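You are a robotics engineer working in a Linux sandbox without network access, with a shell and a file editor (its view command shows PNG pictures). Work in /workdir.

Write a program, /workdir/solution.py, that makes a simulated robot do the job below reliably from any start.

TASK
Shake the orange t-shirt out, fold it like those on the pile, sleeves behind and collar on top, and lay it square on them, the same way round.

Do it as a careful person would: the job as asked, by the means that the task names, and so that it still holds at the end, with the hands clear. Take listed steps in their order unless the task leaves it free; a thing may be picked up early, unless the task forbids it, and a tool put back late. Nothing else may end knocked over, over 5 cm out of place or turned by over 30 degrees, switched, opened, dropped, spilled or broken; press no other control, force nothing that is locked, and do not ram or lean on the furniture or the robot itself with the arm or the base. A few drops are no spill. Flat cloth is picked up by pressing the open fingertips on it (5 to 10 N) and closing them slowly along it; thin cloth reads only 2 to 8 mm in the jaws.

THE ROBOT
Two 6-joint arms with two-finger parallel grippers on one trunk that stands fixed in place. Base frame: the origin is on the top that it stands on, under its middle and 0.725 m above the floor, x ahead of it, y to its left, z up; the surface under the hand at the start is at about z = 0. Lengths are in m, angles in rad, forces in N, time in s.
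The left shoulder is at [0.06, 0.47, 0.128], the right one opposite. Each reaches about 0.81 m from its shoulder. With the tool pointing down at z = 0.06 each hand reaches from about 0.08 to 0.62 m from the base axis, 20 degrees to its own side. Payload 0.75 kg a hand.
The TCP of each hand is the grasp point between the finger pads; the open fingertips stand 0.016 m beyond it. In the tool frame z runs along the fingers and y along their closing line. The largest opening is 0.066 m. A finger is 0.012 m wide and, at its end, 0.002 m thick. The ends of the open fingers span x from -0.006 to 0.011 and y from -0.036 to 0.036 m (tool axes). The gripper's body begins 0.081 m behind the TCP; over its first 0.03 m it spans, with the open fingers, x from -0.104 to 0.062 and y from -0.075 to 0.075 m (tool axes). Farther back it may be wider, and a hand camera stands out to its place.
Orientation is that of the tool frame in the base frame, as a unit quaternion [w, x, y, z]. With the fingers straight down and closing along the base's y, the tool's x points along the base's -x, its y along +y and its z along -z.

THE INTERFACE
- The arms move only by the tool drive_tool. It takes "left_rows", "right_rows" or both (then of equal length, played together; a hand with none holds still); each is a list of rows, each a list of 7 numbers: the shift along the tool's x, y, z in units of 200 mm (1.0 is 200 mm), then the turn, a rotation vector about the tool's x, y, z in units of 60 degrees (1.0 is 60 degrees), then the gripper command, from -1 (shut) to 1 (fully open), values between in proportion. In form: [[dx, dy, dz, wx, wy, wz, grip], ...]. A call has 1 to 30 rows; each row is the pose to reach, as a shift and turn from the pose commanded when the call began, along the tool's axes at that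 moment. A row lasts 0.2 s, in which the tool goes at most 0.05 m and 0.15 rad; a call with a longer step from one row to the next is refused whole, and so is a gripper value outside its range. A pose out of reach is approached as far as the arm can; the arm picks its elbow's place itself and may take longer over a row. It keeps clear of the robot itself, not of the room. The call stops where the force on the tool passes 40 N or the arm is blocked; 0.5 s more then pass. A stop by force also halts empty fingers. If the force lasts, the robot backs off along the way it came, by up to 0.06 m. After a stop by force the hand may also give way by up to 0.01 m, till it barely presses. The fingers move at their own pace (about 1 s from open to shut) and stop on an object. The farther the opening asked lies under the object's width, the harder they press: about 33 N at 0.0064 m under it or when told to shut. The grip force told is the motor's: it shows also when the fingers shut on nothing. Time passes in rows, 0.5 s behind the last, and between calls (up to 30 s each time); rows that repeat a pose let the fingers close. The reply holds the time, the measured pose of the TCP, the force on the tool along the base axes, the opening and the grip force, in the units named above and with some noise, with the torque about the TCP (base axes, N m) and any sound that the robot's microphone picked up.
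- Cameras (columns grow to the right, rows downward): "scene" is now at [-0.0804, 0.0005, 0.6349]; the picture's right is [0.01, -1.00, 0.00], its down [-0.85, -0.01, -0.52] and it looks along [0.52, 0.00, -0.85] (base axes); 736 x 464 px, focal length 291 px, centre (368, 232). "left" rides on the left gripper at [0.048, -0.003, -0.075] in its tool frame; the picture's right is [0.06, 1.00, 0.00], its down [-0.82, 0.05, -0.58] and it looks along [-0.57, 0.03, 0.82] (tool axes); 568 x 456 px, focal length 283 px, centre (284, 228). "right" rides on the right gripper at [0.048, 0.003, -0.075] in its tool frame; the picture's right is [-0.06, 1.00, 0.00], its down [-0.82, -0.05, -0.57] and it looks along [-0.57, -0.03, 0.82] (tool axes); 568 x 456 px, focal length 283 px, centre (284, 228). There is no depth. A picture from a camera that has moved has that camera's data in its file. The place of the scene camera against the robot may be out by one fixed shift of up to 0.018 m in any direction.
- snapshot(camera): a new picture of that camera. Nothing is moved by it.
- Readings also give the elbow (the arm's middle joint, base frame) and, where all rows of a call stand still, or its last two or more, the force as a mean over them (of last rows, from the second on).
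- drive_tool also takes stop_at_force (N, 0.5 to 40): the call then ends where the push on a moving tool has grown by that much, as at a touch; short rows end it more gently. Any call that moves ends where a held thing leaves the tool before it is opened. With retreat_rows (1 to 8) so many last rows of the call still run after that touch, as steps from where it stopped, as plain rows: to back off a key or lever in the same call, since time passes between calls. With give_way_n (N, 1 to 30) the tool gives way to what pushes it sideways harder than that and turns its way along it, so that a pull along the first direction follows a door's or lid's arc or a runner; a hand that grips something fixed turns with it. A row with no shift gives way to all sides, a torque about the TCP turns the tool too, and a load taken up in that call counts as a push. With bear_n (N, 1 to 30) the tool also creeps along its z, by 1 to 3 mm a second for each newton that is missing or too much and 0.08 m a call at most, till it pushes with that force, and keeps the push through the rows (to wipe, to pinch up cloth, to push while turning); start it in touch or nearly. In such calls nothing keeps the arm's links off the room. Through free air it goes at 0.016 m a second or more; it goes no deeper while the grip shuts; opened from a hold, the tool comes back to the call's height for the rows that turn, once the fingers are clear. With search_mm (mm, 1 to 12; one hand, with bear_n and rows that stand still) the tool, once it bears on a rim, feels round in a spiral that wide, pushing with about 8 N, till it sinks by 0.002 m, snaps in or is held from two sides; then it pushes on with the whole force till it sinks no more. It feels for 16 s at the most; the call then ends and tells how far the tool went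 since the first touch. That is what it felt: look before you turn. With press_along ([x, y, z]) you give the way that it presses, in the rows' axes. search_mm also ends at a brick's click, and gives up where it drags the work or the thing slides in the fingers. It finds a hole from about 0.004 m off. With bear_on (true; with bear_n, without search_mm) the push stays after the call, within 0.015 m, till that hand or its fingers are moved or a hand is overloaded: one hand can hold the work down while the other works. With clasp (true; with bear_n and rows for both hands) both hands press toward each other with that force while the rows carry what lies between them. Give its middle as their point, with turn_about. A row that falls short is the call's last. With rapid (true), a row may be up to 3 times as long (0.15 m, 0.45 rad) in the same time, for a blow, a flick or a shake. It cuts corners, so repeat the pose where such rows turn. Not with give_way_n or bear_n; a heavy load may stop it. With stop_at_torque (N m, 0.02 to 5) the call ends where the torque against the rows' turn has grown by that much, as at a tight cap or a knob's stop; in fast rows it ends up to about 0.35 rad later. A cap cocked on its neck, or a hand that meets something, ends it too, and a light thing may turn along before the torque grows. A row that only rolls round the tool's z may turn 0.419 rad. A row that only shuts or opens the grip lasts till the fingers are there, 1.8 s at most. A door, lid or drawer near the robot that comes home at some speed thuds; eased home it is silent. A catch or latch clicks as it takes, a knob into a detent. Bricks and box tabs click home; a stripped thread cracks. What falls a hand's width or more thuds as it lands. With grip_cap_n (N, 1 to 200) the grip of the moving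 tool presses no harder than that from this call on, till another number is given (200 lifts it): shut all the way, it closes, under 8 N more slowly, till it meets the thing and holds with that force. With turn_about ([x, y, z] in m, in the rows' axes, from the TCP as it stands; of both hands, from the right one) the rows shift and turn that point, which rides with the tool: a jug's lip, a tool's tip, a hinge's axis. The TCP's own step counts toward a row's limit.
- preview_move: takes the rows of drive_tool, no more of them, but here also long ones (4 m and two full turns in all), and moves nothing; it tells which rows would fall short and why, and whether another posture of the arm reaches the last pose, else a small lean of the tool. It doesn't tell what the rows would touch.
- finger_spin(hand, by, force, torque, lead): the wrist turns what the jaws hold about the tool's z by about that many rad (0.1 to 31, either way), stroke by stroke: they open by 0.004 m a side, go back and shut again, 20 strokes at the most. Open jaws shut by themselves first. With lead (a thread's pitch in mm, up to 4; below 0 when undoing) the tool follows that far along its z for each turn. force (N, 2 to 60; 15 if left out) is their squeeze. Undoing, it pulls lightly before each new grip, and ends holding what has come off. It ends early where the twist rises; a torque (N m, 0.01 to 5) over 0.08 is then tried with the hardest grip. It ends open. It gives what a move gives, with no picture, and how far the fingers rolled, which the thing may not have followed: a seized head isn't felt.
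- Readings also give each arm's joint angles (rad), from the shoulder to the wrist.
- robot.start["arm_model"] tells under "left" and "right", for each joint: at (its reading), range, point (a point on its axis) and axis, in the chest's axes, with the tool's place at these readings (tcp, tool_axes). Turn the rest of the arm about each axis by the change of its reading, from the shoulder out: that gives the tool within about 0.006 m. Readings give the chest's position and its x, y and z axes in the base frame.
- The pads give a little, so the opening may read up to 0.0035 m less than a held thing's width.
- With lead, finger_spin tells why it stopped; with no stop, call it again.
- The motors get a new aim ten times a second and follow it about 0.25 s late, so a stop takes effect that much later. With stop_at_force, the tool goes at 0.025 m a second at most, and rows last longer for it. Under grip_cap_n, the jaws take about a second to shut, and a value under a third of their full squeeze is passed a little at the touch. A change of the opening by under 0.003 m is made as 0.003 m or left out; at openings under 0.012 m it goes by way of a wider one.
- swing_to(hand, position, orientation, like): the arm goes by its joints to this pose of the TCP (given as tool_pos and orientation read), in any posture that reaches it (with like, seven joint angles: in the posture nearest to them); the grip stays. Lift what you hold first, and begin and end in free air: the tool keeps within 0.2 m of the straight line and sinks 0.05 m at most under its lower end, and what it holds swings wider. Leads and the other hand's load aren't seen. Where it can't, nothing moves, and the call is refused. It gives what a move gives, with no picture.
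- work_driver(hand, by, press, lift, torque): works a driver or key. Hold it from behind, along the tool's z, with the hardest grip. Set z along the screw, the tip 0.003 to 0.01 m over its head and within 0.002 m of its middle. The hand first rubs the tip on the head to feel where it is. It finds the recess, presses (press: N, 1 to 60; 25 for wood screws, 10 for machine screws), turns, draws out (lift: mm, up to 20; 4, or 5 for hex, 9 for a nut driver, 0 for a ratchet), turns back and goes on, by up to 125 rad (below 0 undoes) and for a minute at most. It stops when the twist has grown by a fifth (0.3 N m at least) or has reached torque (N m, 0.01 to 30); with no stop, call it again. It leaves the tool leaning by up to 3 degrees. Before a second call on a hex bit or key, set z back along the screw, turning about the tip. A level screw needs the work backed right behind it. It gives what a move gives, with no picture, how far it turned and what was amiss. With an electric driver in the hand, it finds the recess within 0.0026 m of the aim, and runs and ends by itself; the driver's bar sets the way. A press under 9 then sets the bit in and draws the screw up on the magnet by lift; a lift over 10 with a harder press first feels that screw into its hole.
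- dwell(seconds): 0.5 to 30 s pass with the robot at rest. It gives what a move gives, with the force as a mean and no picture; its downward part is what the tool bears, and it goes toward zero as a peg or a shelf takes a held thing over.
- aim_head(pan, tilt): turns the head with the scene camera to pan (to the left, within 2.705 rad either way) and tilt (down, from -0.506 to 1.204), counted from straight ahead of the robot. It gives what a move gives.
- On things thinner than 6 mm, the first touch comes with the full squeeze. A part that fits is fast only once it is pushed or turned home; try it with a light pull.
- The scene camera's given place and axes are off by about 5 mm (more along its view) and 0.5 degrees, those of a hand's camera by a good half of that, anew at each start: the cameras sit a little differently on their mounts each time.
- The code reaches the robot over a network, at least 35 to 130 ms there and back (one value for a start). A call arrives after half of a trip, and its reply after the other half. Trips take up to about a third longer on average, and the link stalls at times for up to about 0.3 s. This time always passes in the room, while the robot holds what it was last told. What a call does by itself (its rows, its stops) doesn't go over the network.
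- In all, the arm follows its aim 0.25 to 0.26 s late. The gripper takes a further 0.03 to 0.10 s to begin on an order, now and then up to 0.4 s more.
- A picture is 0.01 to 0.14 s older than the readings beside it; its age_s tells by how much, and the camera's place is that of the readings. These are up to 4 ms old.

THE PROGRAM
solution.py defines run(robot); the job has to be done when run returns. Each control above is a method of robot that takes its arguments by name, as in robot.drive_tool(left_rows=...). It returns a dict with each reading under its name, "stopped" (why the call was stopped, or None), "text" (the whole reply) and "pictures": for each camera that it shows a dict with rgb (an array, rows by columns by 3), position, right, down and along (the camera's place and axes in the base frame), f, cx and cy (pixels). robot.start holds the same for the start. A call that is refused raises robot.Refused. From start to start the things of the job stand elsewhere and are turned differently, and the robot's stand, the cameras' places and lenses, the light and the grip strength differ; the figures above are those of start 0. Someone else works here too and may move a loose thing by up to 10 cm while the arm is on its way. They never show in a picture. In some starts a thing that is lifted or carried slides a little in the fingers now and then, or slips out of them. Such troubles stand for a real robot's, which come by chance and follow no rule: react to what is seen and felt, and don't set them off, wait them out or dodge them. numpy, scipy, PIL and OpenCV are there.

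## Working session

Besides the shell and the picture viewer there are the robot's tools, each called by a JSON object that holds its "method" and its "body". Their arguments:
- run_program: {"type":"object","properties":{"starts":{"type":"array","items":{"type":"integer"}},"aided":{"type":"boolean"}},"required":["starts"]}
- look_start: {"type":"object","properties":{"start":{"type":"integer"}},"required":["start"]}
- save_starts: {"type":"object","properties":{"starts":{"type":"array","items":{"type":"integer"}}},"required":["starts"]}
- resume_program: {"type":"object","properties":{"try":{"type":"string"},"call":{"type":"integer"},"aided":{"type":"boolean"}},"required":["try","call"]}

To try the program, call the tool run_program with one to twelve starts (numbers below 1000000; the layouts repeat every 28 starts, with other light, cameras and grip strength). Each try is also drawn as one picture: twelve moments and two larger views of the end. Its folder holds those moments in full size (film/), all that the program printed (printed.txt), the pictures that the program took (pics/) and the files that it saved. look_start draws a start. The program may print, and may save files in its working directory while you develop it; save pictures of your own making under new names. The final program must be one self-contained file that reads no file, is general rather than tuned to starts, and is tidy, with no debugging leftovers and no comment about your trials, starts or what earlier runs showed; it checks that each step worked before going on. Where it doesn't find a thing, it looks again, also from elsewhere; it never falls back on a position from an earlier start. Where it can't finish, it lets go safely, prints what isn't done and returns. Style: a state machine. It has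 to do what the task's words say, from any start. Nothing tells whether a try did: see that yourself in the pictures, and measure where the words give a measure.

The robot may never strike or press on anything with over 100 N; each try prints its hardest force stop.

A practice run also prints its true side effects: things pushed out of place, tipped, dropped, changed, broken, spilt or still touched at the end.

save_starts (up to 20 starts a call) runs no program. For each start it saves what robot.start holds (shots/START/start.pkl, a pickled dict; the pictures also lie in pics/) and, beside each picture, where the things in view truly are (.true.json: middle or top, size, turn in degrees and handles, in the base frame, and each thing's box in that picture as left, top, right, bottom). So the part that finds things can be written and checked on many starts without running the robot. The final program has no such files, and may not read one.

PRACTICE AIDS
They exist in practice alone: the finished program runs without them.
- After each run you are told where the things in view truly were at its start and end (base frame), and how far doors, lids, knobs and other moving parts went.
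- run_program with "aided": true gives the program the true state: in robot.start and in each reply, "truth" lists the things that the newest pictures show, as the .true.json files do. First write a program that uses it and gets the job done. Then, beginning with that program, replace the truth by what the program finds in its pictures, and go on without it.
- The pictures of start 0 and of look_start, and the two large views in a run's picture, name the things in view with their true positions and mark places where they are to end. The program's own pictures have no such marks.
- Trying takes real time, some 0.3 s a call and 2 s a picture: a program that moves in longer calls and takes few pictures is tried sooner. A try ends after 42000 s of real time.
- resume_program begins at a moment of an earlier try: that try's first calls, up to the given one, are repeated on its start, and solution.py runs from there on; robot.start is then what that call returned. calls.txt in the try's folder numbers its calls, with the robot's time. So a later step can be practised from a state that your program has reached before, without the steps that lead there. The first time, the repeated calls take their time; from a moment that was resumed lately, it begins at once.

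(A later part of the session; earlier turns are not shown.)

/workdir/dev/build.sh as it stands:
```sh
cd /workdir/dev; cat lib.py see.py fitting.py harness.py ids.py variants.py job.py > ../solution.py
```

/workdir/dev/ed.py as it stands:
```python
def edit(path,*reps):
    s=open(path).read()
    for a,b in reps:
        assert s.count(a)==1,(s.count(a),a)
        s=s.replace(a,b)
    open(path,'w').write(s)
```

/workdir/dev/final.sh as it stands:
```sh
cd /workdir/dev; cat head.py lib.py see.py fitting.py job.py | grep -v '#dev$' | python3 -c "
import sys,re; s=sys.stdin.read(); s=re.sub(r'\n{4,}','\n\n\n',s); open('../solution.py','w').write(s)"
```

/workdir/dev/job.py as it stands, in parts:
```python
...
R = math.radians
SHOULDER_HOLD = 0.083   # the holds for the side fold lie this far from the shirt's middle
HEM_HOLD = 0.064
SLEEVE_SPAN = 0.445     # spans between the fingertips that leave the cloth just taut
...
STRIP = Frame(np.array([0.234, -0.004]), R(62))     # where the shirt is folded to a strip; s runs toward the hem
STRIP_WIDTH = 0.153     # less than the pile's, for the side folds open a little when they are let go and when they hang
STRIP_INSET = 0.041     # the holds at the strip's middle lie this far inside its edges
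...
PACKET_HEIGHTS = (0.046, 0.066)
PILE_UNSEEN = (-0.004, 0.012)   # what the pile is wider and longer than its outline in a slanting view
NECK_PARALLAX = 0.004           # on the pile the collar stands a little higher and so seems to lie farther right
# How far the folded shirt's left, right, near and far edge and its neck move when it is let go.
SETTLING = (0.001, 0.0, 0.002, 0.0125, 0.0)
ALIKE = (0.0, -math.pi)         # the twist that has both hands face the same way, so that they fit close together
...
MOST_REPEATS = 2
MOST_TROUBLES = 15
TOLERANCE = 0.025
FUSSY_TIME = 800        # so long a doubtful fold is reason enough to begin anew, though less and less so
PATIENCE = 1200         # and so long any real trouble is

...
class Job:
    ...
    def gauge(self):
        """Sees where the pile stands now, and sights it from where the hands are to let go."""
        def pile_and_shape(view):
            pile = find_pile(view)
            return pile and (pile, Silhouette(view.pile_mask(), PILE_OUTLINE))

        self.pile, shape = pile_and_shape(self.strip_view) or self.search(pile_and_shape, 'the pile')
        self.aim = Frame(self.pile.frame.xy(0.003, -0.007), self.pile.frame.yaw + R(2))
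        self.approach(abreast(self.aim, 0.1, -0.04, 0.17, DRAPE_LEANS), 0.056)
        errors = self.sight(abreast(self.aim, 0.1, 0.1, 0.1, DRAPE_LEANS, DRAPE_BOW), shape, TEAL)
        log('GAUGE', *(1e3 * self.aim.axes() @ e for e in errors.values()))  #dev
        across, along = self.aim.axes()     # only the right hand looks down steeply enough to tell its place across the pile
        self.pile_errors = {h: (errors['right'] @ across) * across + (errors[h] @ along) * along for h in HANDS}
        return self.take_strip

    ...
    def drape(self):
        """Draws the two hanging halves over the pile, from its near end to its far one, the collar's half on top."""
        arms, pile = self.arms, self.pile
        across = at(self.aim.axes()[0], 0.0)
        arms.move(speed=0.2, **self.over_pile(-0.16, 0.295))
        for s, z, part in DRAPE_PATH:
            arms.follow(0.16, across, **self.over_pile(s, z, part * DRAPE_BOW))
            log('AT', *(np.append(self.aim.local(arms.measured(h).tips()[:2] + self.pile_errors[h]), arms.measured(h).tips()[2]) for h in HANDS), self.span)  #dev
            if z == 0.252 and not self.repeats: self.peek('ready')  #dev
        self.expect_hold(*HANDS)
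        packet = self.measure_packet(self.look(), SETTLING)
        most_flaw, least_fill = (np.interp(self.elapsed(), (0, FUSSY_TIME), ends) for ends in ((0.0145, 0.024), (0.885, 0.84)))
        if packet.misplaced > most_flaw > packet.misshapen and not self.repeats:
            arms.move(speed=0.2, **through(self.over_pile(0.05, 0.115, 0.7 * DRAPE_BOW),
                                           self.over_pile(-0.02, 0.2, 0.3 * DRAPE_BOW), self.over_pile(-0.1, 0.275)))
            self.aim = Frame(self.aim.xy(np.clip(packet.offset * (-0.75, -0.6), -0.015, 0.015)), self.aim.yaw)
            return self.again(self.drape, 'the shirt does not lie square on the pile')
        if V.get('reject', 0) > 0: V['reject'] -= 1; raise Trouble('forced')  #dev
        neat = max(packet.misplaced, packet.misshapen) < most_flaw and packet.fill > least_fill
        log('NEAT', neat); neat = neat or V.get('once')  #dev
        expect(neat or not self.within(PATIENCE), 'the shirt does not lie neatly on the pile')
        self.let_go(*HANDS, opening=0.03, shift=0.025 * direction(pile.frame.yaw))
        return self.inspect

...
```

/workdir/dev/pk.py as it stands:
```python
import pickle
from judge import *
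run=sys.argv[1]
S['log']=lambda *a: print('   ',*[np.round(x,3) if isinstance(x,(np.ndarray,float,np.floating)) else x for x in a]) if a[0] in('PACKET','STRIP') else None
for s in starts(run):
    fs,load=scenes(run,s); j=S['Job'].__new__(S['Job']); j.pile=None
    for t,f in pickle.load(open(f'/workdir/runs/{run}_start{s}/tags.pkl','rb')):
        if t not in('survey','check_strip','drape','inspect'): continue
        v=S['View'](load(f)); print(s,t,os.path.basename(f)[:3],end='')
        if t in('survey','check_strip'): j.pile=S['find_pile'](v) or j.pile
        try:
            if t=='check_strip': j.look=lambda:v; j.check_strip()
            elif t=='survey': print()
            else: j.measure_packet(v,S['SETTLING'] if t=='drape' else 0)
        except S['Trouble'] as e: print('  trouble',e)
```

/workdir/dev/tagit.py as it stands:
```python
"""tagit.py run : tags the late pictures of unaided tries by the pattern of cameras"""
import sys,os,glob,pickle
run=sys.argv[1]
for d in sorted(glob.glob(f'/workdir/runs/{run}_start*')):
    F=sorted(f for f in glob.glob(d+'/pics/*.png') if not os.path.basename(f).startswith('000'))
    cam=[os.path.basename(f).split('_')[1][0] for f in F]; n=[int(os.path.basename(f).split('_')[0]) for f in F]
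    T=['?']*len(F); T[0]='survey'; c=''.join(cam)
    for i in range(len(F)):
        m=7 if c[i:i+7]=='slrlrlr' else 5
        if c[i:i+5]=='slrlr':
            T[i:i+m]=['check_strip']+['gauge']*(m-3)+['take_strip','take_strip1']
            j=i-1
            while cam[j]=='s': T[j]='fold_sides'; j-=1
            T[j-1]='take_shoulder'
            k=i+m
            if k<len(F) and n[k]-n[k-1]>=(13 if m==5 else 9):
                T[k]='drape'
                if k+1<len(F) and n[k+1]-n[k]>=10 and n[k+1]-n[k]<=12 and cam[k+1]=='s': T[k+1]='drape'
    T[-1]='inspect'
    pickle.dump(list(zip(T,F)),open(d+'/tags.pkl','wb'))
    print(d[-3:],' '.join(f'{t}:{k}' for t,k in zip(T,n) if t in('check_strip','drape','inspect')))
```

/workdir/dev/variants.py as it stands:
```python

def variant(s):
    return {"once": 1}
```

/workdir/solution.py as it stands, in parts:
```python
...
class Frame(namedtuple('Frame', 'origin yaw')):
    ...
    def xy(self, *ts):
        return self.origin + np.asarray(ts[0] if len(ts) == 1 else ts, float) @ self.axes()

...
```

View /workdir/dev/o.png

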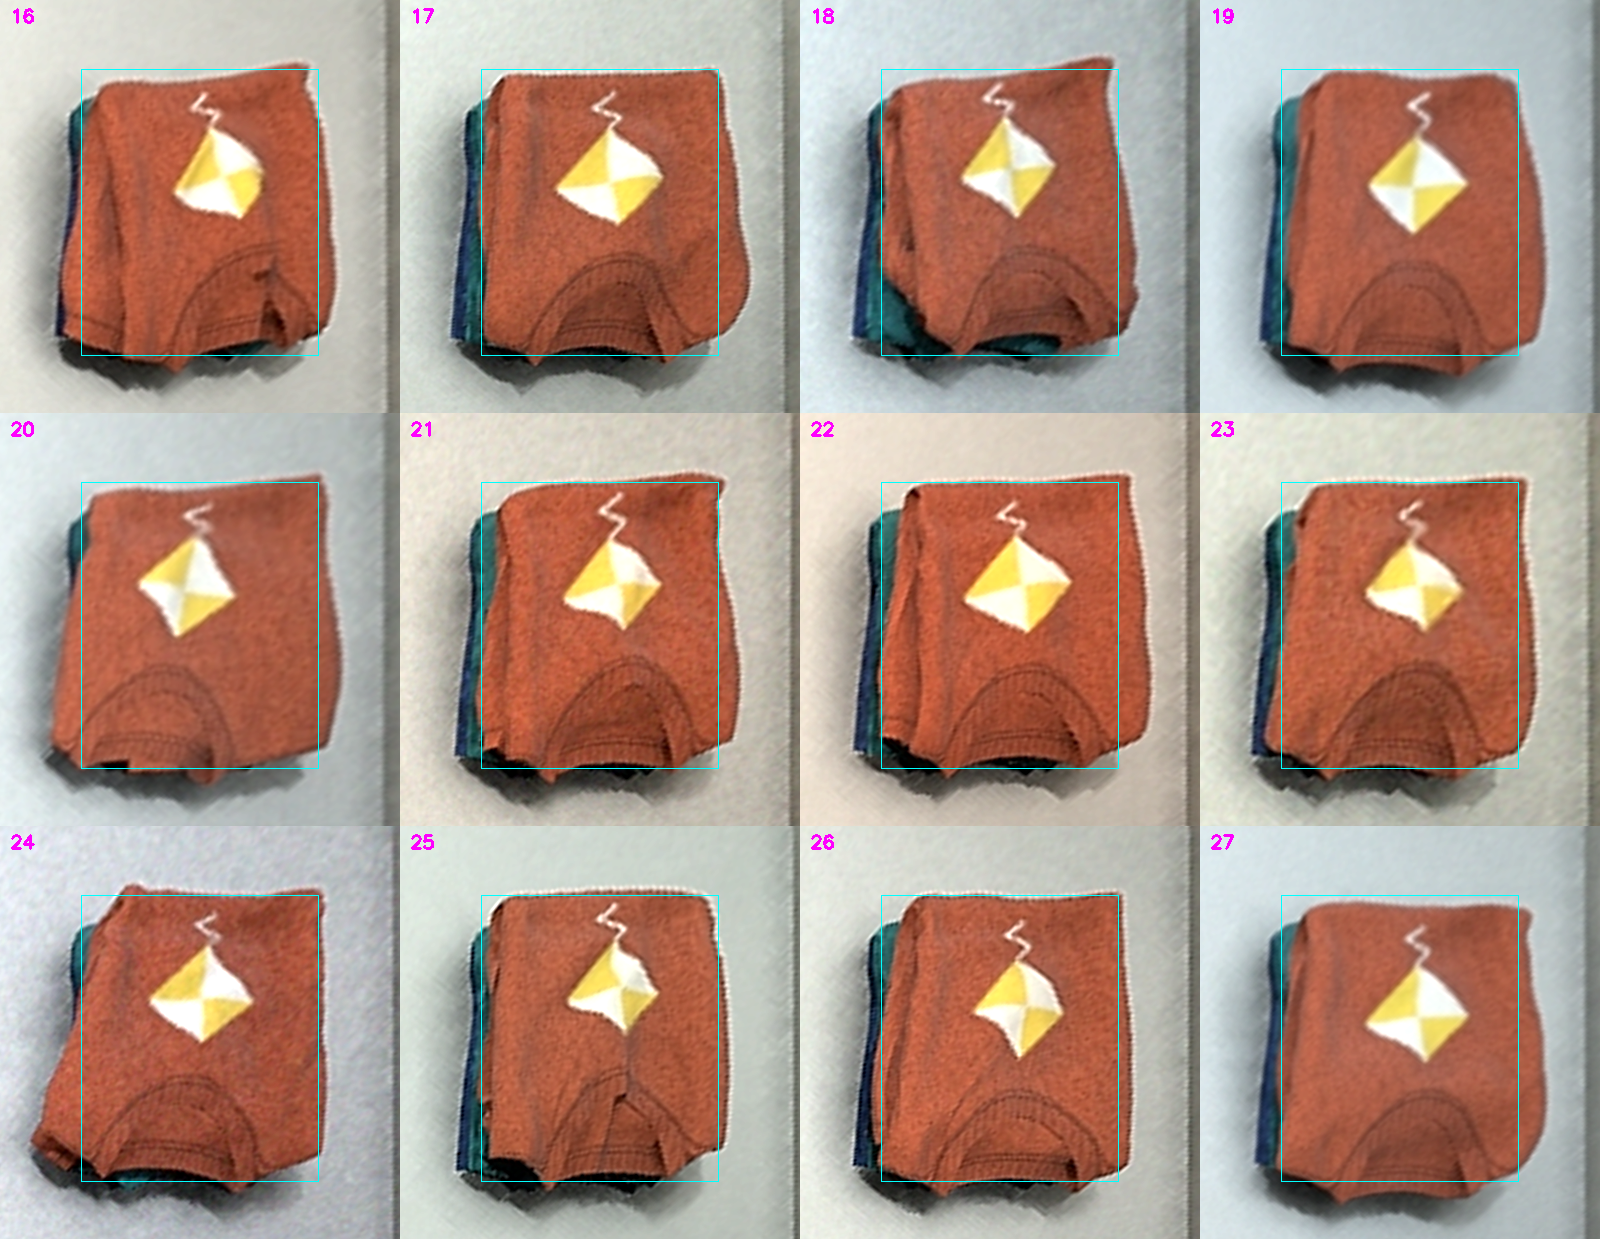

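```bash
cd /workdir/dev; python3 - <<'E'
from ed import edit
edit('job.py',
("SHOULDER_HOLD = 0.083 ","SHOULDER_HOLD = 0.086 "),
("HEM_HOLD = 0.064","HEM_HOLD = 0.066"),
("STRIP_WIDTH = 0.153 ","STRIP_WIDTH = 0.158 "),
("PILE_UNSEEN = (-0.004, 0.012)","PILE_UNSEEN = (-0.001, 0.012)"),
("SETTLING = (0.001, 0.0, 0.002, 0.0125, 0.0)","SETTLING = (0.0005, 0.0, 0.002, 0.0125, 0.001)"),
("self.pile.frame.xy(0.003, -0.007)","self.pile.frame.xy(0.002, -0.006)"),
("FUSSY_TIME = 800 ","FUSSY_TIME = 1200"),
("PATIENCE = 1200 ","PATIENCE = 1700 "),
("MOST_TROUBLES = 15","MOST_TROUBLES = 20"),
("((0.0145, 0.024), (0.885, 0.84))","((0.0145, 0.023), (0.885, 0.85))"),
)
E
printf '\ndef variant(s):\n    return {}\n' > variants.py; sh build.sh; W=.85 python3 dry.py 0 2>&1 | tail -3; for f in lib see fitting job; do cp $f.py ${f}_045.py; done; sh final.sh; python3 -m py_compile ../solution.py; grep -n "peek\|V\.\|#dev\| log(" ../solution.py; cp ../solution.py solution_045.py; sed -n '/^R = math/,/^def far_tip/p' ../solution.py
```

```text
  call 77 {'hands': 0.025} {'left': [0.19, 0.03, 0.02], 'right': [0.27, -0.01, 0.02]}
The shirt is shaken out, folded and laid on the pile.
       end 112
R = math.radians
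SHOULDER_HOLD = 0.086   # the holds for the side fold lie this far from the shirt's middle
HEM_HOLD = 0.066
SLEEVE_SPAN = 0.445     # spans between the fingertips that leave the cloth just taut
DIAGONAL_SPAN = 0.384
HELD_LENGTH = 0.362
LAY_LINE = R(70)        # bearing of the line between the hands when the collar is laid out
STRIP = Frame(np.array([0.234, -0.004]), R(62))     # where the shirt is folded to a strip; s runs toward the hem
STRIP_WIDTH = 0.158     # less than the pile's, for the side folds open a little when they are let go and when they hang
STRIP_INSET = 0.041     # the holds at the strip's middle lie this far inside its edges
STRIP_STRETCH = 0.013   # and part by this much as they rise, which pulls the fold straight
STRIP_HEIGHTS = (0.004, 0.012)  # heights between which the cloth's outline lies
PACKET_HEIGHTS = (0.046, 0.066)
PILE_UNSEEN = (-0.001, 0.012)   # what the pile is wider and longer than its outline in a slanting view
NECK_PARALLAX = 0.004           # on the pile the collar stands a little higher and so seems to lie farther right
# How far the folded shirt's left, right, near and far edge and its neck move when it is let go.
SETTLING = (0.0005, 0.0, 0.002, 0.0125, 0.001)
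ALIKE = (0.0, -math.pi)         # the twist that has both hands face the same way, so that they fit close together
PINCH_LEANS = (0.68, -0.03)     # how far the left and the right hand then lean toward the other
DRAPE_LEANS = (0.75, -0.05)
DRAPE_BOW = -0.2                # the lean of both along the pile as they lay the fold down
# The way of the fold over the pile: the place along it, the height, and the part of the bow.
DRAPE_PATH = ((-0.15, 0.275, 0.0), (-0.135, 0.252, 0.0), (-0.1, 0.219, 0.12), (-0.065, 0.185, 0.25),
              (-0.022, 0.148, 0.45), (0.02, 0.112, 0.65), (0.054, 0.085, 0.83), (0.088, 0.06, 1.0))
PARKED = {h: pose_for(h, [0.2, SIDE[h] * 0.4, 0.24]) for h in HANDS}
HEAD_AIMS = ((0.1, 1.08), (-0.4, 0.95), (0.7, 0.95))
BOTH_PLIES = 0.0031     # the jaws read this much or more on the front and the back of the shirt together
WITH_FLAP = 0.0048      # and this much with a side that is folded under them
FULL_HANG = 0.58        # from this height the shirt hangs clear of the table by any hold
TIP_TO_TIP = 0.545      # and it hangs this long when the hold is on a tip
MOST_REPEATS = 2
MOST_TROUBLES = 20
TOLERANCE = 0.025
FUSSY_TIME = 1200       # so long a doubtful fold is reason enough to begin anew, though less and less so
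PATIENCE = 1700         # and so long any real trouble is


def far_tip(points, way, radius):
```

{"method": "run_program", "body": {"starts": [176]}}

```text
start 176: the program ran to its end; ended at 169 s after 90 calls; force stops 0; side effects: none; picture: runs/045_start176/film.png
truly, at the start (base frame, m): orange t-shirt middle [0.129, 0.133, 0.03], its own corners (two of the hem, then the upper outer ends) [[0.165, 0.135, 0.002], [0.178, 0.077, 0.002], [0.181, 0.119, 0.023], [0.097, 0.12, 0.001]], the middle of its top edge [0.121, 0.061, 0.003], 21% lying open
truly, at the end (base frame, m): orange t-shirt middle [0.488, -0.123, 0.056], its own corners (two of the hem, then the upper outer ends) [[0.448, -0.224, 0.046], [0.401, -0.166, 0.046], [0.495, -0.198, 0.067], [0.456, -0.15, 0.056]], the middle of its top edge [0.414, -0.205, 0.043], 27% lying open; folded teal t-shirt middle [0.48, -0.131, 0.031], turned 136.0 degrees
The shirt is shaken out, folded and laid on the pile.
```

{"method": "run_program", "body": {"starts": [177,178,179,180,181,182,183,184,185,186,187]}}

```text
start 177: the program ran to its end; ended at 435 s after 247 calls; force stops 0; side effects: none; picture: runs/046_start177/film.png
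truly, at the start (base frame, m): orange t-shirt middle [0.126, 0.233, 0.03], its own corners (two of the hem, then the upper outer ends) [[0.163, 0.235, 0.002], [0.175, 0.178, 0.002], [0.179, 0.219, 0.023], [0.094, 0.221, 0.001]], the middle of its top edge [0.118, 0.162, 0.003], 21% lying open
truly, at the end (base frame, m): orange t-shirt middle [0.482, -0.127, 0.055], its own corners (two of the hem, then the upper outer ends) [[0.44, -0.227, 0.046], [0.368, -0.164, 0.046], [0.474, -0.195, 0.061], [0.448, -0.154, 0.056]], the middle of its top edge [0.403, -0.199, 0.043], 28% lying open; folded teal t-shirt middle [0.48, -0.131, 0.031], turned 136.0 degrees
drape: the shirt does not lie neatly on the pile
drape: the shirt does not lie neatly on the pile
The shirt is shaken out, folded and laid on the pile.

start 178: the program ran to its end; ended at 1701 s after 862 calls; force stops 0; side effects: none; picture: runs/046_start178/film.png
truly, at the start (base frame, m): orange t-shirt middle [0.136, 0.215, 0.03], its own corners (two of the hem, then the upper outer ends) [[0.168, 0.232, 0.002], [0.203, 0.185, 0.002], [0.19, 0.225, 0.023], [0.112, 0.19, 0.001]], the middle of its top edge [0.158, 0.147, 0.003], 21% lying open
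truly, at the end (base frame, m): orange t-shirt middle [0.48, -0.061, 0.055], its own corners (two of the hem, then the upper outer ends) [[0.433, -0.171, 0.045], [0.373, -0.067, 0.045], [0.453, -0.135, 0.055], [0.449, -0.092, 0.048]], the middle of its top edge [0.408, -0.144, 0.043], 28% lying open
fold_sides: the sides are not folded evenly; once more
drape: the shirt does not lie neatly on the pile
take_hem: no corner of the hem lies flat
drape: the shirt does not lie neatly on the pile
drape: the shirt does not lie neatly on the pile
take_hem: no corner of the hem lies flat
lay_by_diagonal: the shoulder does not lie flat; once more
take_shoulder: no shoulder lies flat
take_hem: no corner of the hem lies flat
lay_by_diagonal: the shoulder does not lie flat; once more
take_shoulder: no shoulder lies flat
lay_by_diagonal: the shoulder does not lie flat; once more
take_shoulder: no shoulder lies flat
lay_by_diagonal: the shoulder does not lie flat; once more
take_shoulder: no shoulder lies flat
lay_by_diagonal: the shoulder does not lie flat; once more
take_shoulder: no shoulder lies flat
fold_sides: the sides are not folded evenly; once more
drape: the shirt does not lie neatly on the pile
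take_hem: no corner of the hem lies flat
The shirt is shaken out, folded and laid on the pile.

start 179: the program ran to its end; ended at 190 s after 97 calls; force stops 0; side effects: none; picture: runs/046_start179/film.png
truly, at the start (base frame, m): orange t-shirt middle [0.133, 0.211, 0.03], its own corners (two of the hem, then the upper outer ends) [[0.163, 0.232, 0.002], [0.204, 0.19, 0.002], [0.185, 0.227, 0.023], [0.113, 0.184, 0.001]], the middle of its top edge [0.164, 0.146, 0.003], 21% lying open
truly, at the end (base frame, m): orange t-shirt middle [0.477, -0.058, 0.056], its own corners (two of the hem, then the upper outer ends) [[0.445, -0.15, 0.049], [0.378, -0.093, 0.048], [0.458, -0.135, 0.069], [0.457, -0.093, 0.047]], the middle of its top edge [0.407, -0.128, 0.043], 27% lying open
spread: stopped in row 3 (left hand): the held thing left the tool; the commanded pose is now the measured one
The shirt is shaken out, folded and laid on the pile.

start 180: the program ran to its end; ended at 314 s after 171 calls; force stops 0; side effects: none; picture: runs/046_start180/film.png
truly, at the start (base frame, m): orange t-shirt middle [0.237, 0.221, 0.03], its own corners (two of the hem, then the upper outer ends) [[0.272, 0.232, 0.002], [0.297, 0.178, 0.002], [0.292, 0.22, 0.023], [0.209, 0.202, 0.001]], the middle of its top edge [0.245, 0.15, 0.003], 21% lying open
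truly, at the end (base frame, m): orange t-shirt middle [0.515, -0.086, 0.055], its own corners (two of the hem, then the upper outer ends) [[0.482, -0.206, 0.046], [0.397, -0.109, 0.043], [0.49, -0.161, 0.065], [0.493, -0.125, 0.056]], the middle of its top edge [0.447, -0.163, 0.043], 27% lying open
drape: the shirt does not lie neatly on the pile
The shirt is shaken out, folded and laid on the pile.

start 181: the program ran to its end; ended at 859 s after 478 calls; force stops 0; side effects: none; picture: runs/046_start181/film.png
truly, at the start (base frame, m): orange t-shirt middle [0.141, 0.257, 0.03], its own corners (two of the hem, then the upper outer ends) [[0.171, 0.278, 0.002], [0.211, 0.236, 0.002], [0.193, 0.273, 0.023], [0.12, 0.23, 0.001]], the middle of its top edge [0.171, 0.192, 0.003], 21% lying open
truly, at the end (base frame, m): orange t-shirt middle [0.488, -0.055, 0.056], its own corners (two of the hem, then the upper outer ends) [[0.436, -0.149, 0.046], [0.38, -0.095, 0.047], [0.508, -0.128, 0.069], [0.455, -0.084, 0.055]], the middle of its top edge [0.413, -0.127, 0.046], 26% lying open
fold_sides: the sides are not folded evenly; once more
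drape: the shirt does not lie square on the pile; once more
drape: the shirt does not lie neatly on the pile
fold_sides: the sides are not folded evenly; once more
drape: the shirt does not lie neatly on the pile
drape: the shirt does not lie neatly on the pile
take_hem: no corner of the hem lies flat
drape: the shirt does not lie neatly on the pile
fold_sides: the sides are not folded evenly; once more
fold_sides: the sides are not folded evenly; once more
The shirt is shaken out, folded and laid on the pile.

start 182: the program ran to its end; ended at 1047 s after 552 calls; force stops 0; side effects: none; picture: runs/046_start182/film.png
truly, at the start (base frame, m): orange t-shirt middle [0.157, 0.193, 0.03], its own corners (two of the hem, then the upper outer ends) [[0.194, 0.194, 0.002], [0.205, 0.136, 0.002], [0.21, 0.178, 0.023], [0.125, 0.18, 0.001]], the middle of its top edge [0.148, 0.121, 0.003], 21% lying open
truly, at the end (base frame, m): orange t-shirt middle [0.483, -0.122, 0.054], its own corners (two of the hem, then the upper outer ends) [[0.443, -0.222, 0.046], [0.395, -0.164, 0.048], [0.473, -0.183, 0.062], [0.438, -0.156, 0.055]], the middle of its top edge [0.413, -0.19, 0.043], 28% lying open; folded teal t-shirt middle [0.48, -0.131, 0.031], turned 136.0 degrees
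fold_sides: the sides are not folded evenly; once more
fold_sides: the sides are not folded evenly; once more
drape: the shirt does not lie neatly on the pile
take_strip: no room for the hand
take_strip: no room for the hand
fold_sides: the sides are not folded evenly; once more
fold_sides: the sides are not folded evenly; once more
fold_sides: the sides do not fold evenly
drape: the shirt does not lie neatly on the pile
take_strip: no room for the hand
The shirt is shaken out, folded and laid on the pile.

start 183: the program ran to its end; ended at 159 s after 87 calls; force stops 0; side effects: none; picture: runs/046_start183/film.png
truly, at the start (base frame, m): orange t-shirt middle [0.151, 0.098, 0.03], its own corners (two of the hem, then the upper outer ends) [[0.187, 0.105, 0.002], [0.208, 0.051, 0.002], [0.205, 0.092, 0.023], [0.121, 0.08, 0.001]], the middle of its top edge [0.154, 0.026, 0.003], 21% lying open
truly, at the end (base frame, m): orange t-shirt middle [0.48, -0.128, 0.053], its own corners (two of the hem, then the upper outer ends) [[0.435, -0.231, 0.051], [0.376, -0.173, 0.048], [0.456, -0.202, 0.057], [0.42, -0.129, 0.056]], the middle of its top edge [0.414, -0.212, 0.052], 27% lying open; folded teal t-shirt middle [0.48, -0.131, 0.031], turned 136.0 degrees
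The shirt is shaken out, folded and laid on the pile.

start 184: the program ran to its end; ended at 482 s after 253 calls; force stops 0; side effects: none; picture: runs/046_start184/film.png
truly, at the start (base frame, m): orange t-shirt middle [0.149, 0.121, 0.03], its own corners (two of the hem, then the upper outer ends) [[0.18, 0.141, 0.002], [0.219, 0.097, 0.002], [0.202, 0.135, 0.023], [0.128, 0.095, 0.001]], the middle of its top edge [0.177, 0.055, 0.003], 21% lying open
truly, at the end (base frame, m): orange t-shirt middle [0.48, -0.128, 0.056], its own corners (two of the hem, then the upper outer ends) [[0.438, -0.236, 0.047], [0.371, -0.169, 0.05], [0.496, -0.206, 0.072], [0.451, -0.155, 0.054]], the middle of its top edge [0.406, -0.199, 0.043], 26% lying open; folded teal t-shirt middle [0.48, -0.131, 0.031], turned 136.0 degrees
fold_sides: the sides are not folded evenly; once more
drape: the shirt does not lie neatly on the pile
fold_sides: the sides are not folded evenly; once more
fold_sides: the sides are not folded evenly; once more
take_strip: the sides are not folded neatly
The shirt is shaken out, folded and laid on the pile.

start 185: the program ran to its end; ended at 147 s after 87 calls; force stops 0; side effects: none; picture: runs/046_start185/film.png
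truly, at the start (base frame, m): orange t-shirt middle [0.112, 0.13, 0.03], its own corners (two of the hem, then the upper outer ends) [[0.147, 0.142, 0.002], [0.174, 0.09, 0.002], [0.166, 0.131, 0.023], [0.085, 0.109, 0.001]], the middle of its top edge [0.124, 0.059, 0.003], 21% lying open
truly, at the end (base frame, m): orange t-shirt middle [0.483, -0.128, 0.057], its own corners (two of the hem, then the upper outer ends) [[0.463, -0.242, 0.048], [0.393, -0.162, 0.046], [0.465, -0.203, 0.059], [0.467, -0.144, 0.057]], the middle of its top edge [0.426, -0.209, 0.043], 27% lying open; folded teal t-shirt middle [0.48, -0.131, 0.031], turned 136.0 degrees
The shirt is shaken out, folded and laid on the pile.

start 186: the program ran to its end; ended at 931 s after 478 calls; force stops 0; side effects: none; picture: runs/046_start186/film.png
truly, at the start (base frame, m): orange t-shirt middle [0.226, 0.144, 0.03], its own corners (two of the hem, then the upper outer ends) [[0.257, 0.164, 0.002], [0.297, 0.122, 0.002], [0.279, 0.159, 0.023], [0.206, 0.117, 0.001]], the middle of its top edge [0.256, 0.078, 0.003], 21% lying open
truly, at the end (base frame, m): orange t-shirt middle [0.475, -0.128, 0.053], its own corners (two of the hem, then the upper outer ends) [[0.473, -0.262, 0.05], [0.363, -0.184, 0.052], [0.459, -0.199, 0.047], [0.448, -0.144, 0.046]], the middle of its top edge [0.412, -0.205, 0.05], 30% lying open; folded teal t-shirt middle [0.481, -0.13, 0.031], turned 136.0 degrees
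drape: the shirt does not lie neatly on the pile
take_hem: no corner of the hem lies flat
drape: the shirt does not lie neatly on the pile
fold_sides: the sides are not folded evenly; once more
drape: the shirt does not lie square on the pile; once more
drape: the shirt does not lie neatly on the pile
spread: stopped in row 3 (left hand): the held thing left the tool; the commanded pose is now the measured one
drape: the shirt does not lie neatly on the pile
The shirt is shaken out, folded and laid on the pile.

start 187: the program ran to its end; ended at 182 s after 99 calls; force stops 0; side effects: none; picture: runs/046_start187/film.png
truly, at the start (base frame, m): orange t-shirt middle [0.135, 0.257, 0.03], its own corners (two of the hem, then the upper outer ends) [[0.171, 0.264, 0.002], [0.191, 0.209, 0.002], [0.189, 0.251, 0.023], [0.105, 0.241, 0.001]], the middle of its top edge [0.137, 0.185, 0.003], 21% lying open
truly, at the end (base frame, m): orange t-shirt middle [0.478, -0.059, 0.055], its own corners (two of the hem, then the upper outer ends) [[0.445, -0.163, 0.047], [0.381, -0.103, 0.046], [0.459, -0.134, 0.06], [0.44, -0.099, 0.058]], the middle of its top edge [0.399, -0.135, 0.043], 27% lying open
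fold_sides: the sides are not folded evenly; once more
fold_sides: the sides are not folded evenly; once more
The shirt is shaken out, folded and laid on the pile.
```

```bash
cd /workdir/dev; [ -e /workdir/runs/046_start176 ] || ln -s /workdir/runs/045_start176 /workdir/runs/046_start176; python3 tagit.py 046; python3 pk.py 046 | grep -v survey | cut -c1-200; RES=0.0008 python3 judge.py 046; cat > tr46.py <<'E'
import numpy as np,math
P=(0.48,-0.131); Q=(0.48,-0.06)
T={176:([0.488,-0.123],[[0.448,-0.224],[0.401,-0.166]],[0.414,-0.205],P),
177:([0.482,-0.127],[[0.44,-0.227],[0.368,-0.164]],[0.403,-0.199],P),
178:([0.48,-0.061],[[0.433,-0.171],[0.373,-0.067]],[0.408,-0.144],Q),
179:([0.477,-0.058],[[0.445,-0.15],[0.378,-0.093]],[0.407,-0.128],Q),
180:([0.515,-0.086],[[0.482,-0.206],[0.397,-0.109]],[0.447,-0.163],(0.51,-0.093)),
181:([0.488,-0.055],[[0.436,-0.149],[0.38,-0.095]],[0.413,-0.127],Q),
182:([0.483,-0.122],[[0.443,-0.222],[0.395,-0.164]],[0.413,-0.19],P),
183:([0.48,-0.128],[[0.435,-0.231],[0.376,-0.173]],[0.414,-0.212],P),
184:([0.48,-0.128],[[0.438,-0.236],[0.371,-0.169]],[0.406,-0.199],P),
185:([0.483,-0.128],[[0.463,-0.242],[0.393,-0.162]],[0.426,-0.209],P),
186:([0.475,-0.128],[[0.473,-0.262],[0.363,-0.184]],[0.412,-0.205],P),
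187:([0.478,-0.059],[[0.445,-0.163],[0.381,-0.103]],[0.399,-0.135],Q)}
a=math.radians(46); A=np.array([[math.sin(a),-math.cos(a)],[math.cos(a),math.sin(a)]])
for s,(m,h,n,p) in T.items():
    f=lambda x:(1e3*(A@(np.array(x)-p))).round().astype(int).tolist()
    print(s,'middle',f(m),'hem',f(h[0]),f(h[1]),'neck',f(n))
E
python3 tr46.py
```

```text
176 check_strip:79 drape:104 inspect:106
177 check_strip:75 drape:100 check_strip:164 drape:187 check_strip:246 drape:269 inspect:271
178 check_strip:101 drape:126 check_strip:213 drape:236 check_strip:295 drape:318 check_strip:739 drape:761 check_strip:866 drape:888 inspect:890
179 check_strip:86 drape:111 inspect:113
180 check_strip:79 drape:104 check_strip:167 drape:191 inspect:193
181 check_strip:89 drape:114 drape:126 check_strip:195 drape:218 check_strip:278 drape:301 check_strip:385 drape:407 check_strip:480 drape:502 inspect:504
182 check_strip:93 drape:118 check_strip:181 check_strip:264 check_strip:405 drape:427 check_strip:485 check_strip:554 drape:576 inspect:578
183 check_strip:75 drape:100 inspect:102
184 check_strip:75 drape:100 check_strip:180 check_strip:251 drape:274 inspect:276
185 check_strip:76 drape:101 inspect:103
186 check_strip:89 drape:114 check_strip:195 drape:218 check_strip:286 drape:309 drape:320 check_strip:394 drape:416 check_strip:480 drape:502 inspect:504
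187 check_strip:89 drape:114 inspect:116
176 check_strip 079    STRIP [ 0.223 -0.003] 62.0 [0.158 0.157 0.16  0.158 0.158 0.161 0.162 0.164 0.168] 0.431 0.007 neck -0.003 creases 0.36
176 drape 104    PACKET [ 0.006 -0.     0.006  0.004] neck 0.007 flaws 0.006 0.006 fill 0.898 0
176 inspect 106    PACKET [0.007 0.001 0.004 0.004] neck 0.005 flaws 0.007 0.006 fill 0.902 0
177 check_strip 075    STRIP [ 0.226 -0.005] 63.935 [0.153 0.154 0.155 0.155 0.158 0.16  0.16  0.159 0.16 ] 0.434 0.006 neck 0.004 creases 0.32
177 drape 100    PACKET [ 0.007  0.006  0.003 -0.004] neck 0.027 flaws 0.021 0.02 fill 0.914 0
177 check_strip 164    STRIP [ 0.227 -0.004] 63.655 [0.154 0.156 0.156 0.156 0.155 0.157 0.158 0.157 0.156] 0.437 0.007 neck -0.001 creases 0.48
177 drape 187    PACKET [ 0.013 -0.008 -0.001 -0.006] neck 0.013 flaws 0.013 0.021 fill 0.947 0
177 check_strip 246    STRIP [ 0.224 -0.006] 62.649 [0.163 0.166 0.167 0.166 0.166 0.168 0.169 0.169 0.171] 0.436 0.003 neck -0.002 creases 0.44
177 drape 269    PACKET [ 0.003  0.005  0.002 -0.003] neck 0.003 flaws 0.005 0.002 fill 0.918 0
177 inspect 271    PACKET [ 0.002  0.003  0.005 -0.006] neck 0.002 flaws 0.006 0.001 fill 0.917 0
178 check_strip 101    STRIP [ 0.226 -0.001] 59.25 [0.163 0.158 0.159 0.16  0.162 0.163 0.165 0.165 0.167] 0.439 0.009 neck -0.003 creases 0.12
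178 drape 126    PACKET [-0.008 -0.007  0.009 -0.003] neck -0.012 flaws 0.01 0.004 fill 0.851 0
178 check_strip 213    STRIP [0.221 0.   ] 57.824 [0.159 0.162 0.163 0.162 0.166 0.168 0.169 0.168 0.167] 0.441 0.01 neck 0.002 creases 1.92
178 drape 236    PACKET [ 0.008 -0.008  0.    -0.006] neck 0.005 flaws 0.008 0.016 fill 0.873 0
178 check_strip 295    STRIP [ 0.225 -0.009] 59.199 [0.16  0.157 0.158 0.159 0.158 0.158 0.159 0.16  0.165] 0.442 0.013 neck 0.002 creases 0.2
178 drape 318    PACKET [-0.003  0.006 -0.    -0.   ] neck 0.009 flaws 0.007 0.009 fill 0.866 0
178 check_strip 739    STRIP [0.225 0.001] 58.995 [0.161 0.159 0.16  0.162 0.166 0.171 0.171 0.17  0.171] 0.437 0.01 neck 0.016 creases 0.28
178 drape 761    PACKET [-0.008  0.008 -0.007 -0.008] neck 0.028 flaws 0.022 0.028 fill 0.844 0
178 check_strip 866    STRIP [0.225 0.002] 59.339 [0.16  0.158 0.157 0.159 0.161 0.163 0.163 0.163 0.163] 0.44 0.009 neck -0.005 creases 0.96
178 drape 888    PACKET [-0.004  0.005 -0.003  0.   ] neck 0.006 flaws 0.005 0.01 fill 0.87 0
178 inspect 890    PACKET [-0.005  0.004 -0.005 -0.006] neck 0.004 flaws 0.006 0.009 fill 0.928 0
179 check_strip 086    STRIP [ 0.23  -0.002] 64.788 [0.16  0.16  0.161 0.16  0.158 0.158 0.158 0.159 0.155] 0.432 0.006 neck -0.002 creases 0.04
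179 drape 111    PACKET [-0.005  0.005  0.006 -0.009] neck -0.003 flaws 0.009 0.01 fill 0.897 0
179 inspect 113    PACKET [-0.009  0.002  0.004 -0.012] neck -0.005 flaws 0.012 0.011 fill 0.907 0
180 check_strip 079    STRIP [ 0.222 -0.01 ] 64.152 [0.161 0.16  0.162 0.165 0.165 0.163 0.162 0.161 0.162] 0.434 0.004 neck 0.011 creases 0.0
180 drape 104    PACKET [ 0.002  0.006  0.004 -0.004] neck 0.027 flaws 0.021 0.023 fill 0.882 0
180 check_strip 167    STRIP [ 0.229 -0.007] 62.789 [0.154 0.163 0.159 0.159 0.159 0.163 0.165 0.167 0.168] 0.434 0.007 neck 0.005 creases 0.12
180 drape 191    PACKET [-0.011 -0.005  0.012 -0.005] neck -0.003 flaws 0.012 0.006 fill 0.91 0
180 inspect 193    PACKET [-0.011 -0.005  0.01  -0.002] neck -0.003 flaws 0.011 0.006 fill 0.925 0
181 check_strip 089    STRIP [ 0.223 -0.006] 62.293 [0.16  0.162 0.164 0.164 0.164 0.165 0.166 0.17  0.174] 0.431 0.014 neck -0.002 creases 1.04
181 drape 114    PACKET [0.016 0.018 0.012 0.003] neck 0.016 flaws 0.018 0.002 fill 0.936 0
181 drape 126    PACKET [-0.012  0.016  0.004 -0.004] neck 0.003 flaws 0.016 0.028 fill 0.908 0
181 check_strip 195    STRIP [ 0.223 -0.004] 62.586 [0.163 0.163 0.166 0.166 0.17  0.173 0.175 0.176 0.182] 0.433 0.012 neck -0.008 creases 0.0
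181 drape 218    PACKET [0.008 0.008 0.012 0.008] neck 0.018 flaws 0.015 0.01 fill 0.871 0
181 check_strip 278    STRIP [ 0.23  -0.008] 62.178 [0.162 0.157 0.156 0.155 0.158 0.161 0.162 0.165 0.167] 0.431 0.012 neck -0.012 creases 0.92
181 drape 301    PACKET [-0.003  0.014 -0.001 -0.002] neck 0.029 flaws 0.023 0.023 fill 0.866 0
181 check_strip 385    STRIP [ 0.225 -0.009] 62.828 [0.169 0.17  0.164 0.164 0.162 0.163 0.164 0.164 0.161] 0.438 0.009 neck 0.001 creases 0.4
181 drape 407    PACKET [-0.009  0.006  0.002  0.004] neck 0.027 flaws 0.022 0.029 fill 0.86 0
181 check_strip 480    STRIP [ 0.23  -0.003] 62.471 [0.167 0.162 0.158 0.158 0.157 0.161 0.163 0.166 0.17 ] 0.43 0.015 neck -0.013 creases 1.04
181 drape 502    PACKET [ 0.004 -0.     0.015  0.008] neck 0.004 flaws 0.015 0.005 fill 0.923 0
181 inspect 504    PACKET [ 0.003 -0.     0.011  0.   ] neck 0.001 flaws 0.011 0.003 fill 0.914 0
182 check_strip 093    STRIP [ 0.234 -0.005] 65.603 [0.17  0.167 0.171 0.171 0.172 0.173 0.174 0.176 0.178] 0.429 0.004 neck 0.002 creases 0.0
182 drape 118    PACKET [-0.012  0.024 -0.014  0.   ] neck 0.024 flaws 0.024 0.036 fill 0.86 0
182 check_strip 181    STRIP [ 0.23  -0.006] 65.832 [0.169 0.169 0.172 0.173 0.173 0.174 0.175 0.177 0.176] 0.431 0.003 neck -0.008 creases 0.12
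182 check_strip 264    STRIP [ 0.234 -0.006] 66.431 [0.167 0.167 0.168 0.167 0.165 0.165 0.166 0.165 0.164] 0.435 0.006 neck -0.018 creases 0.0
182 check_strip 405    STRIP [0.236 0.008] 65.82 [0.17  0.171 0.173 0.173 0.174 0.174 0.174 0.176 0.177] 0.435 0.004 neck -0.012 creases 0.04
182 drape 427    PACKET [-0.003  0.012  0.011  0.007] neck -0.023 flaws 0.018 0.027 fill 0.907 0
182 check_strip 485    STRIP [ 0.236 -0.002] 66.253 [0.171 0.174 0.172 0.171 0.17  0.171 0.171 0.17  0.168] 0.434 0.002 neck -0.008 creases 0.16
182 check_strip 554    STRIP [0.238 0.012] 64.228 [0.172 0.177 0.175 0.174 0.17  0.17  0.171 0.17  0.168] 0.432 0.003 neck -0.012 creases 0.0
182 drape 576    PACKET [0.001 0.003 0.007 0.002] neck -0.013 flaws 0.011 0.015 fill 0.928 0
182 inspect 578    PACKET [0.002 0.003 0.014 0.001] neck -0.005 flaws 0.014 0.007 fill 0.918 0
183 check_strip 075    STRIP [ 0.229 -0.003] 63.961 [0.156 0.159 0.16  0.158 0.159 0.159 0.159 0.158 0.158] 0.433 0.004 neck 0.002 creases 0.44
183 drape 100    PACKET [ 0.001  0.005  0.002 -0.007] neck 0.017 flaws 0.014 0.014 fill 0.917 0
183 inspect 102    PACKET [ 0.     0.003  0.005 -0.004] neck 0.023 flaws 0.018 0.021 fill 0.933 0
184 check_strip 075    STRIP [ 0.234 -0.   ] 62.344 [0.163 0.161 0.16  0.16  0.16  0.161 0.16  0.159 0.161] 0.427 0.011 neck -0.007 creases 0.16
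184 drape 100    PACKET [-0.025 -0.002  0.003 -0.006] neck 0.015 flaws 0.025 0.029 fill 0.884 0
184 check_strip 180    STRIP [ 0.236 -0.001] 63.401 [0.165 0.163 0.162 0.159 0.156 0.159 0.159 0.157 0.154] 0.429 0.014 neck -0.019 creases 0.12
184 check_strip 251    STRIP [0.229 0.002] 62.433 [0.158 0.153 0.155 0.156 0.157 0.156 0.156 0.157 0.156] 0.431 0.008 neck 0.001 creases 0.0
184 drape 274    PACKET [ 0.006 -0.008  0.006 -0.003] neck -0.003 flaws 0.008 0.015 fill 0.947 0
184 inspect 276    PACKET [ 0.006 -0.007  0.004 -0.006] neck -0.003 flaws 0.007 0.013 fill 0.947 0
185 check_strip 076    STRIP [ 0.226 -0.005] 63.044 [0.163 0.166 0.166 0.167 0.167 0.167 0.166 0.168 0.171] 0.43 0.007 neck 0.009 creases 0.0
185 drape 101    PACKET [ 0.004  0.004  0.001 -0.008] neck 0.01 flaws 0.008 0.006 fill 0.926 0
185 inspect 103    PACKET [ 0.004  0.008  0.006 -0.003] neck 0.02 flaws 0.016 0.013 fill 0.903 0
186 check_strip 089    STRIP [0.233 0.007] 63.171 [0.165 0.165 0.166 0.164 0.162 0.162 0.162 0.161 0.161] 0.434 0.004 neck -0.001 creases 0.0
186 drape 114    PACKET [-0.003  0.002  0.002  0.007] neck 0.028 flaws 0.022 0.028 fill 0.907 0
186 check_strip 195    STRIP [0.232 0.01 ] 62.853 [0.16  0.162 0.162 0.159 0.159 0.16  0.159 0.16  0.158] 0.435 0.004 neck 0.0 creases 0.04
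186 drape 218    PACKET [0.004 0.024 0.007 0.007] neck 0.028 flaws 0.024 0.02 fill 0.862 0
186 check_strip 286    STRIP [0.23  0.015] 63.082 [0.165 0.165 0.168 0.168 0.168 0.169 0.171 0.171 0.171] 0.422 0.007 neck -0.003 creases 0.0
186 drape 309    PACKET [ 0.01   0.013 -0.     0.012] neck 0.024 flaws 0.019 0.012 fill 0.831 0
186 drape 320    PACKET [-0.01  -0.001 -0.006 -0.003] neck 0.002 flaws 0.01 0.009 fill 0.853 0
186 check_strip 394    STRIP [0.233 0.015] 62.828 [0.16  0.159 0.16  0.158 0.158 0.16  0.162 0.162 0.161] 0.432 0.003 neck 0.004 creases 0.2
186 drape 416    PACKET [ 0.003  0.011  0.001 -0.001] neck 0.037 flaws 0.03 0.03 fill 0.828 0
186 check_strip 480    STRIP [0.228 0.009] 60.523 [0.173 0.173 0.173 0.171 0.174 0.174 0.172 0.168 0.165] 0.431 0.001 neck -0.009 creases 0.92
186 drape 502    PACKET [-0.003  0.015 -0.002  0.008] neck 0.017 flaws 0.015 0.017 fill 0.869 0
186 inspect 504    PACKET [-0.003  0.013 -0.004  0.005] neck 0.014 flaws 0.013 0.016 fill 0.863 0
187 check_strip 089    STRIP [ 0.227 -0.004] 61.987 [0.167 0.163 0.16  0.157 0.157 0.158 0.163 0.165 0.164] 0.431 0.011 neck 0.0 creases 0.0
187 drape 114    PACKET [-0.002 -0.004 -0.002 -0.005] neck -0.0 flaws 0.005 0.003 fill 0.892 0
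187 inspect 116    PACKET [-0.002 -0.005 -0.002 -0.002] neck -0.004 flaws 0.005 0.003 fill 0.913 0
176 pile [ 0.484 -0.13 ] 44.7 0.195 0.218 box [[-91, 98], [-110, 119]] neck 5 flaws 0.0065 0.0060 fill 0.902 crease 3.8
177 pile [ 0.483 -0.129] 45.1 0.195 0.218 box [[-95, 100], [-110, 109]] neck 2 flaws 0.0060 0.0010 fill 0.917 crease 2.5
178 pile [ 0.496 -0.062] 43.9 0.195 0.224 box [[-102, 101], [-123, 112]] neck 4 flaws 0.0059 0.0089 fill 0.928 crease 1.7
179 pile [ 0.485 -0.061] 44.9 0.192 0.22 box [[-104, 98], [-112, 104]] neck -5 flaws 0.0120 0.0108 fill 0.907 crease 0.2
180 pile [ 0.518 -0.096] 44.7 0.196 0.218 box [[-108, 93], [-105, 114]] neck -3 flaws 0.0107 0.0059 fill 0.925 crease 0.5
181 pile [ 0.482 -0.062] 44.5 0.192 0.217 box [[-93, 95], [-104, 115]] neck 1 flaws 0.0106 0.0031 fill 0.914 crease 3.6
182 pile [ 0.483 -0.131] 45.1 0.196 0.217 box [[-96, 101], [-101, 116]] neck -5 flaws 0.0139 0.0072 fill 0.918 crease 0.0
183 pile [ 0.481 -0.13 ] 44.7 0.195 0.217 box [[-97, 100], [-109, 110]] neck 23 flaws 0.0184 0.0215 fill 0.933 crease 1.4
184 pile [ 0.482 -0.132] 44.7 0.192 0.216 box [[-90, 88], [-110, 108]] neck -3 flaws 0.0072 0.0131 fill 0.947 crease 2.5
185 pile [ 0.481 -0.132] 44.7 0.192 0.217 box [[-91, 104], [-108, 111]] neck 20 flaws 0.0159 0.0135 fill 0.903 crease 1.1
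186 pile [ 0.481 -0.127] 45.1 0.192 0.216 box [[-99, 109], [-118, 119]] neck 14 flaws 0.0131 0.0164 fill 0.863 crease 0.0
187 pile [ 0.483 -0.054] 45.2 0.194 0.219 box [[-99, 91], [-118, 114]] neck -4 flaws 0.0054 0.0031 fill 0.913 crease 1.2
176 middle [0, 11] hem [42, -89] [-33, -80] neck [4, -99]
177 middle [-1, 4] hem [38, -97] [-58, -102] neck [-8, -102]
178 middle [1, -1] hem [43, -112] [-72, -79] neck [7, -110]
179 middle [-4, -1] hem [37, -89] [-50, -95] neck [-5, -100]
180 middle [-1, 9] hem [58, -101] [-70, -90] neck [3, -94]
181 middle [2, 9] hem [30, -95] [-48, -95] neck [-2, -95]
182 middle [-4, 9] hem [37, -91] [-38, -83] neck [-7, -89]
183 middle [-2, 2] hem [37, -103] [-46, -102] neck [9, -104]
184 middle [-2, 2] hem [43, -105] [-52, -103] neck [-6, -100]
185 middle [0, 4] hem [65, -92] [-41, -83] neck [15, -94]
186 middle [-6, -1] hem [86, -99] [-47, -119] neck [2, -100]
187 middle [-2, -1] hem [46, -98] [-41, -100] neck [-6, -110]
```

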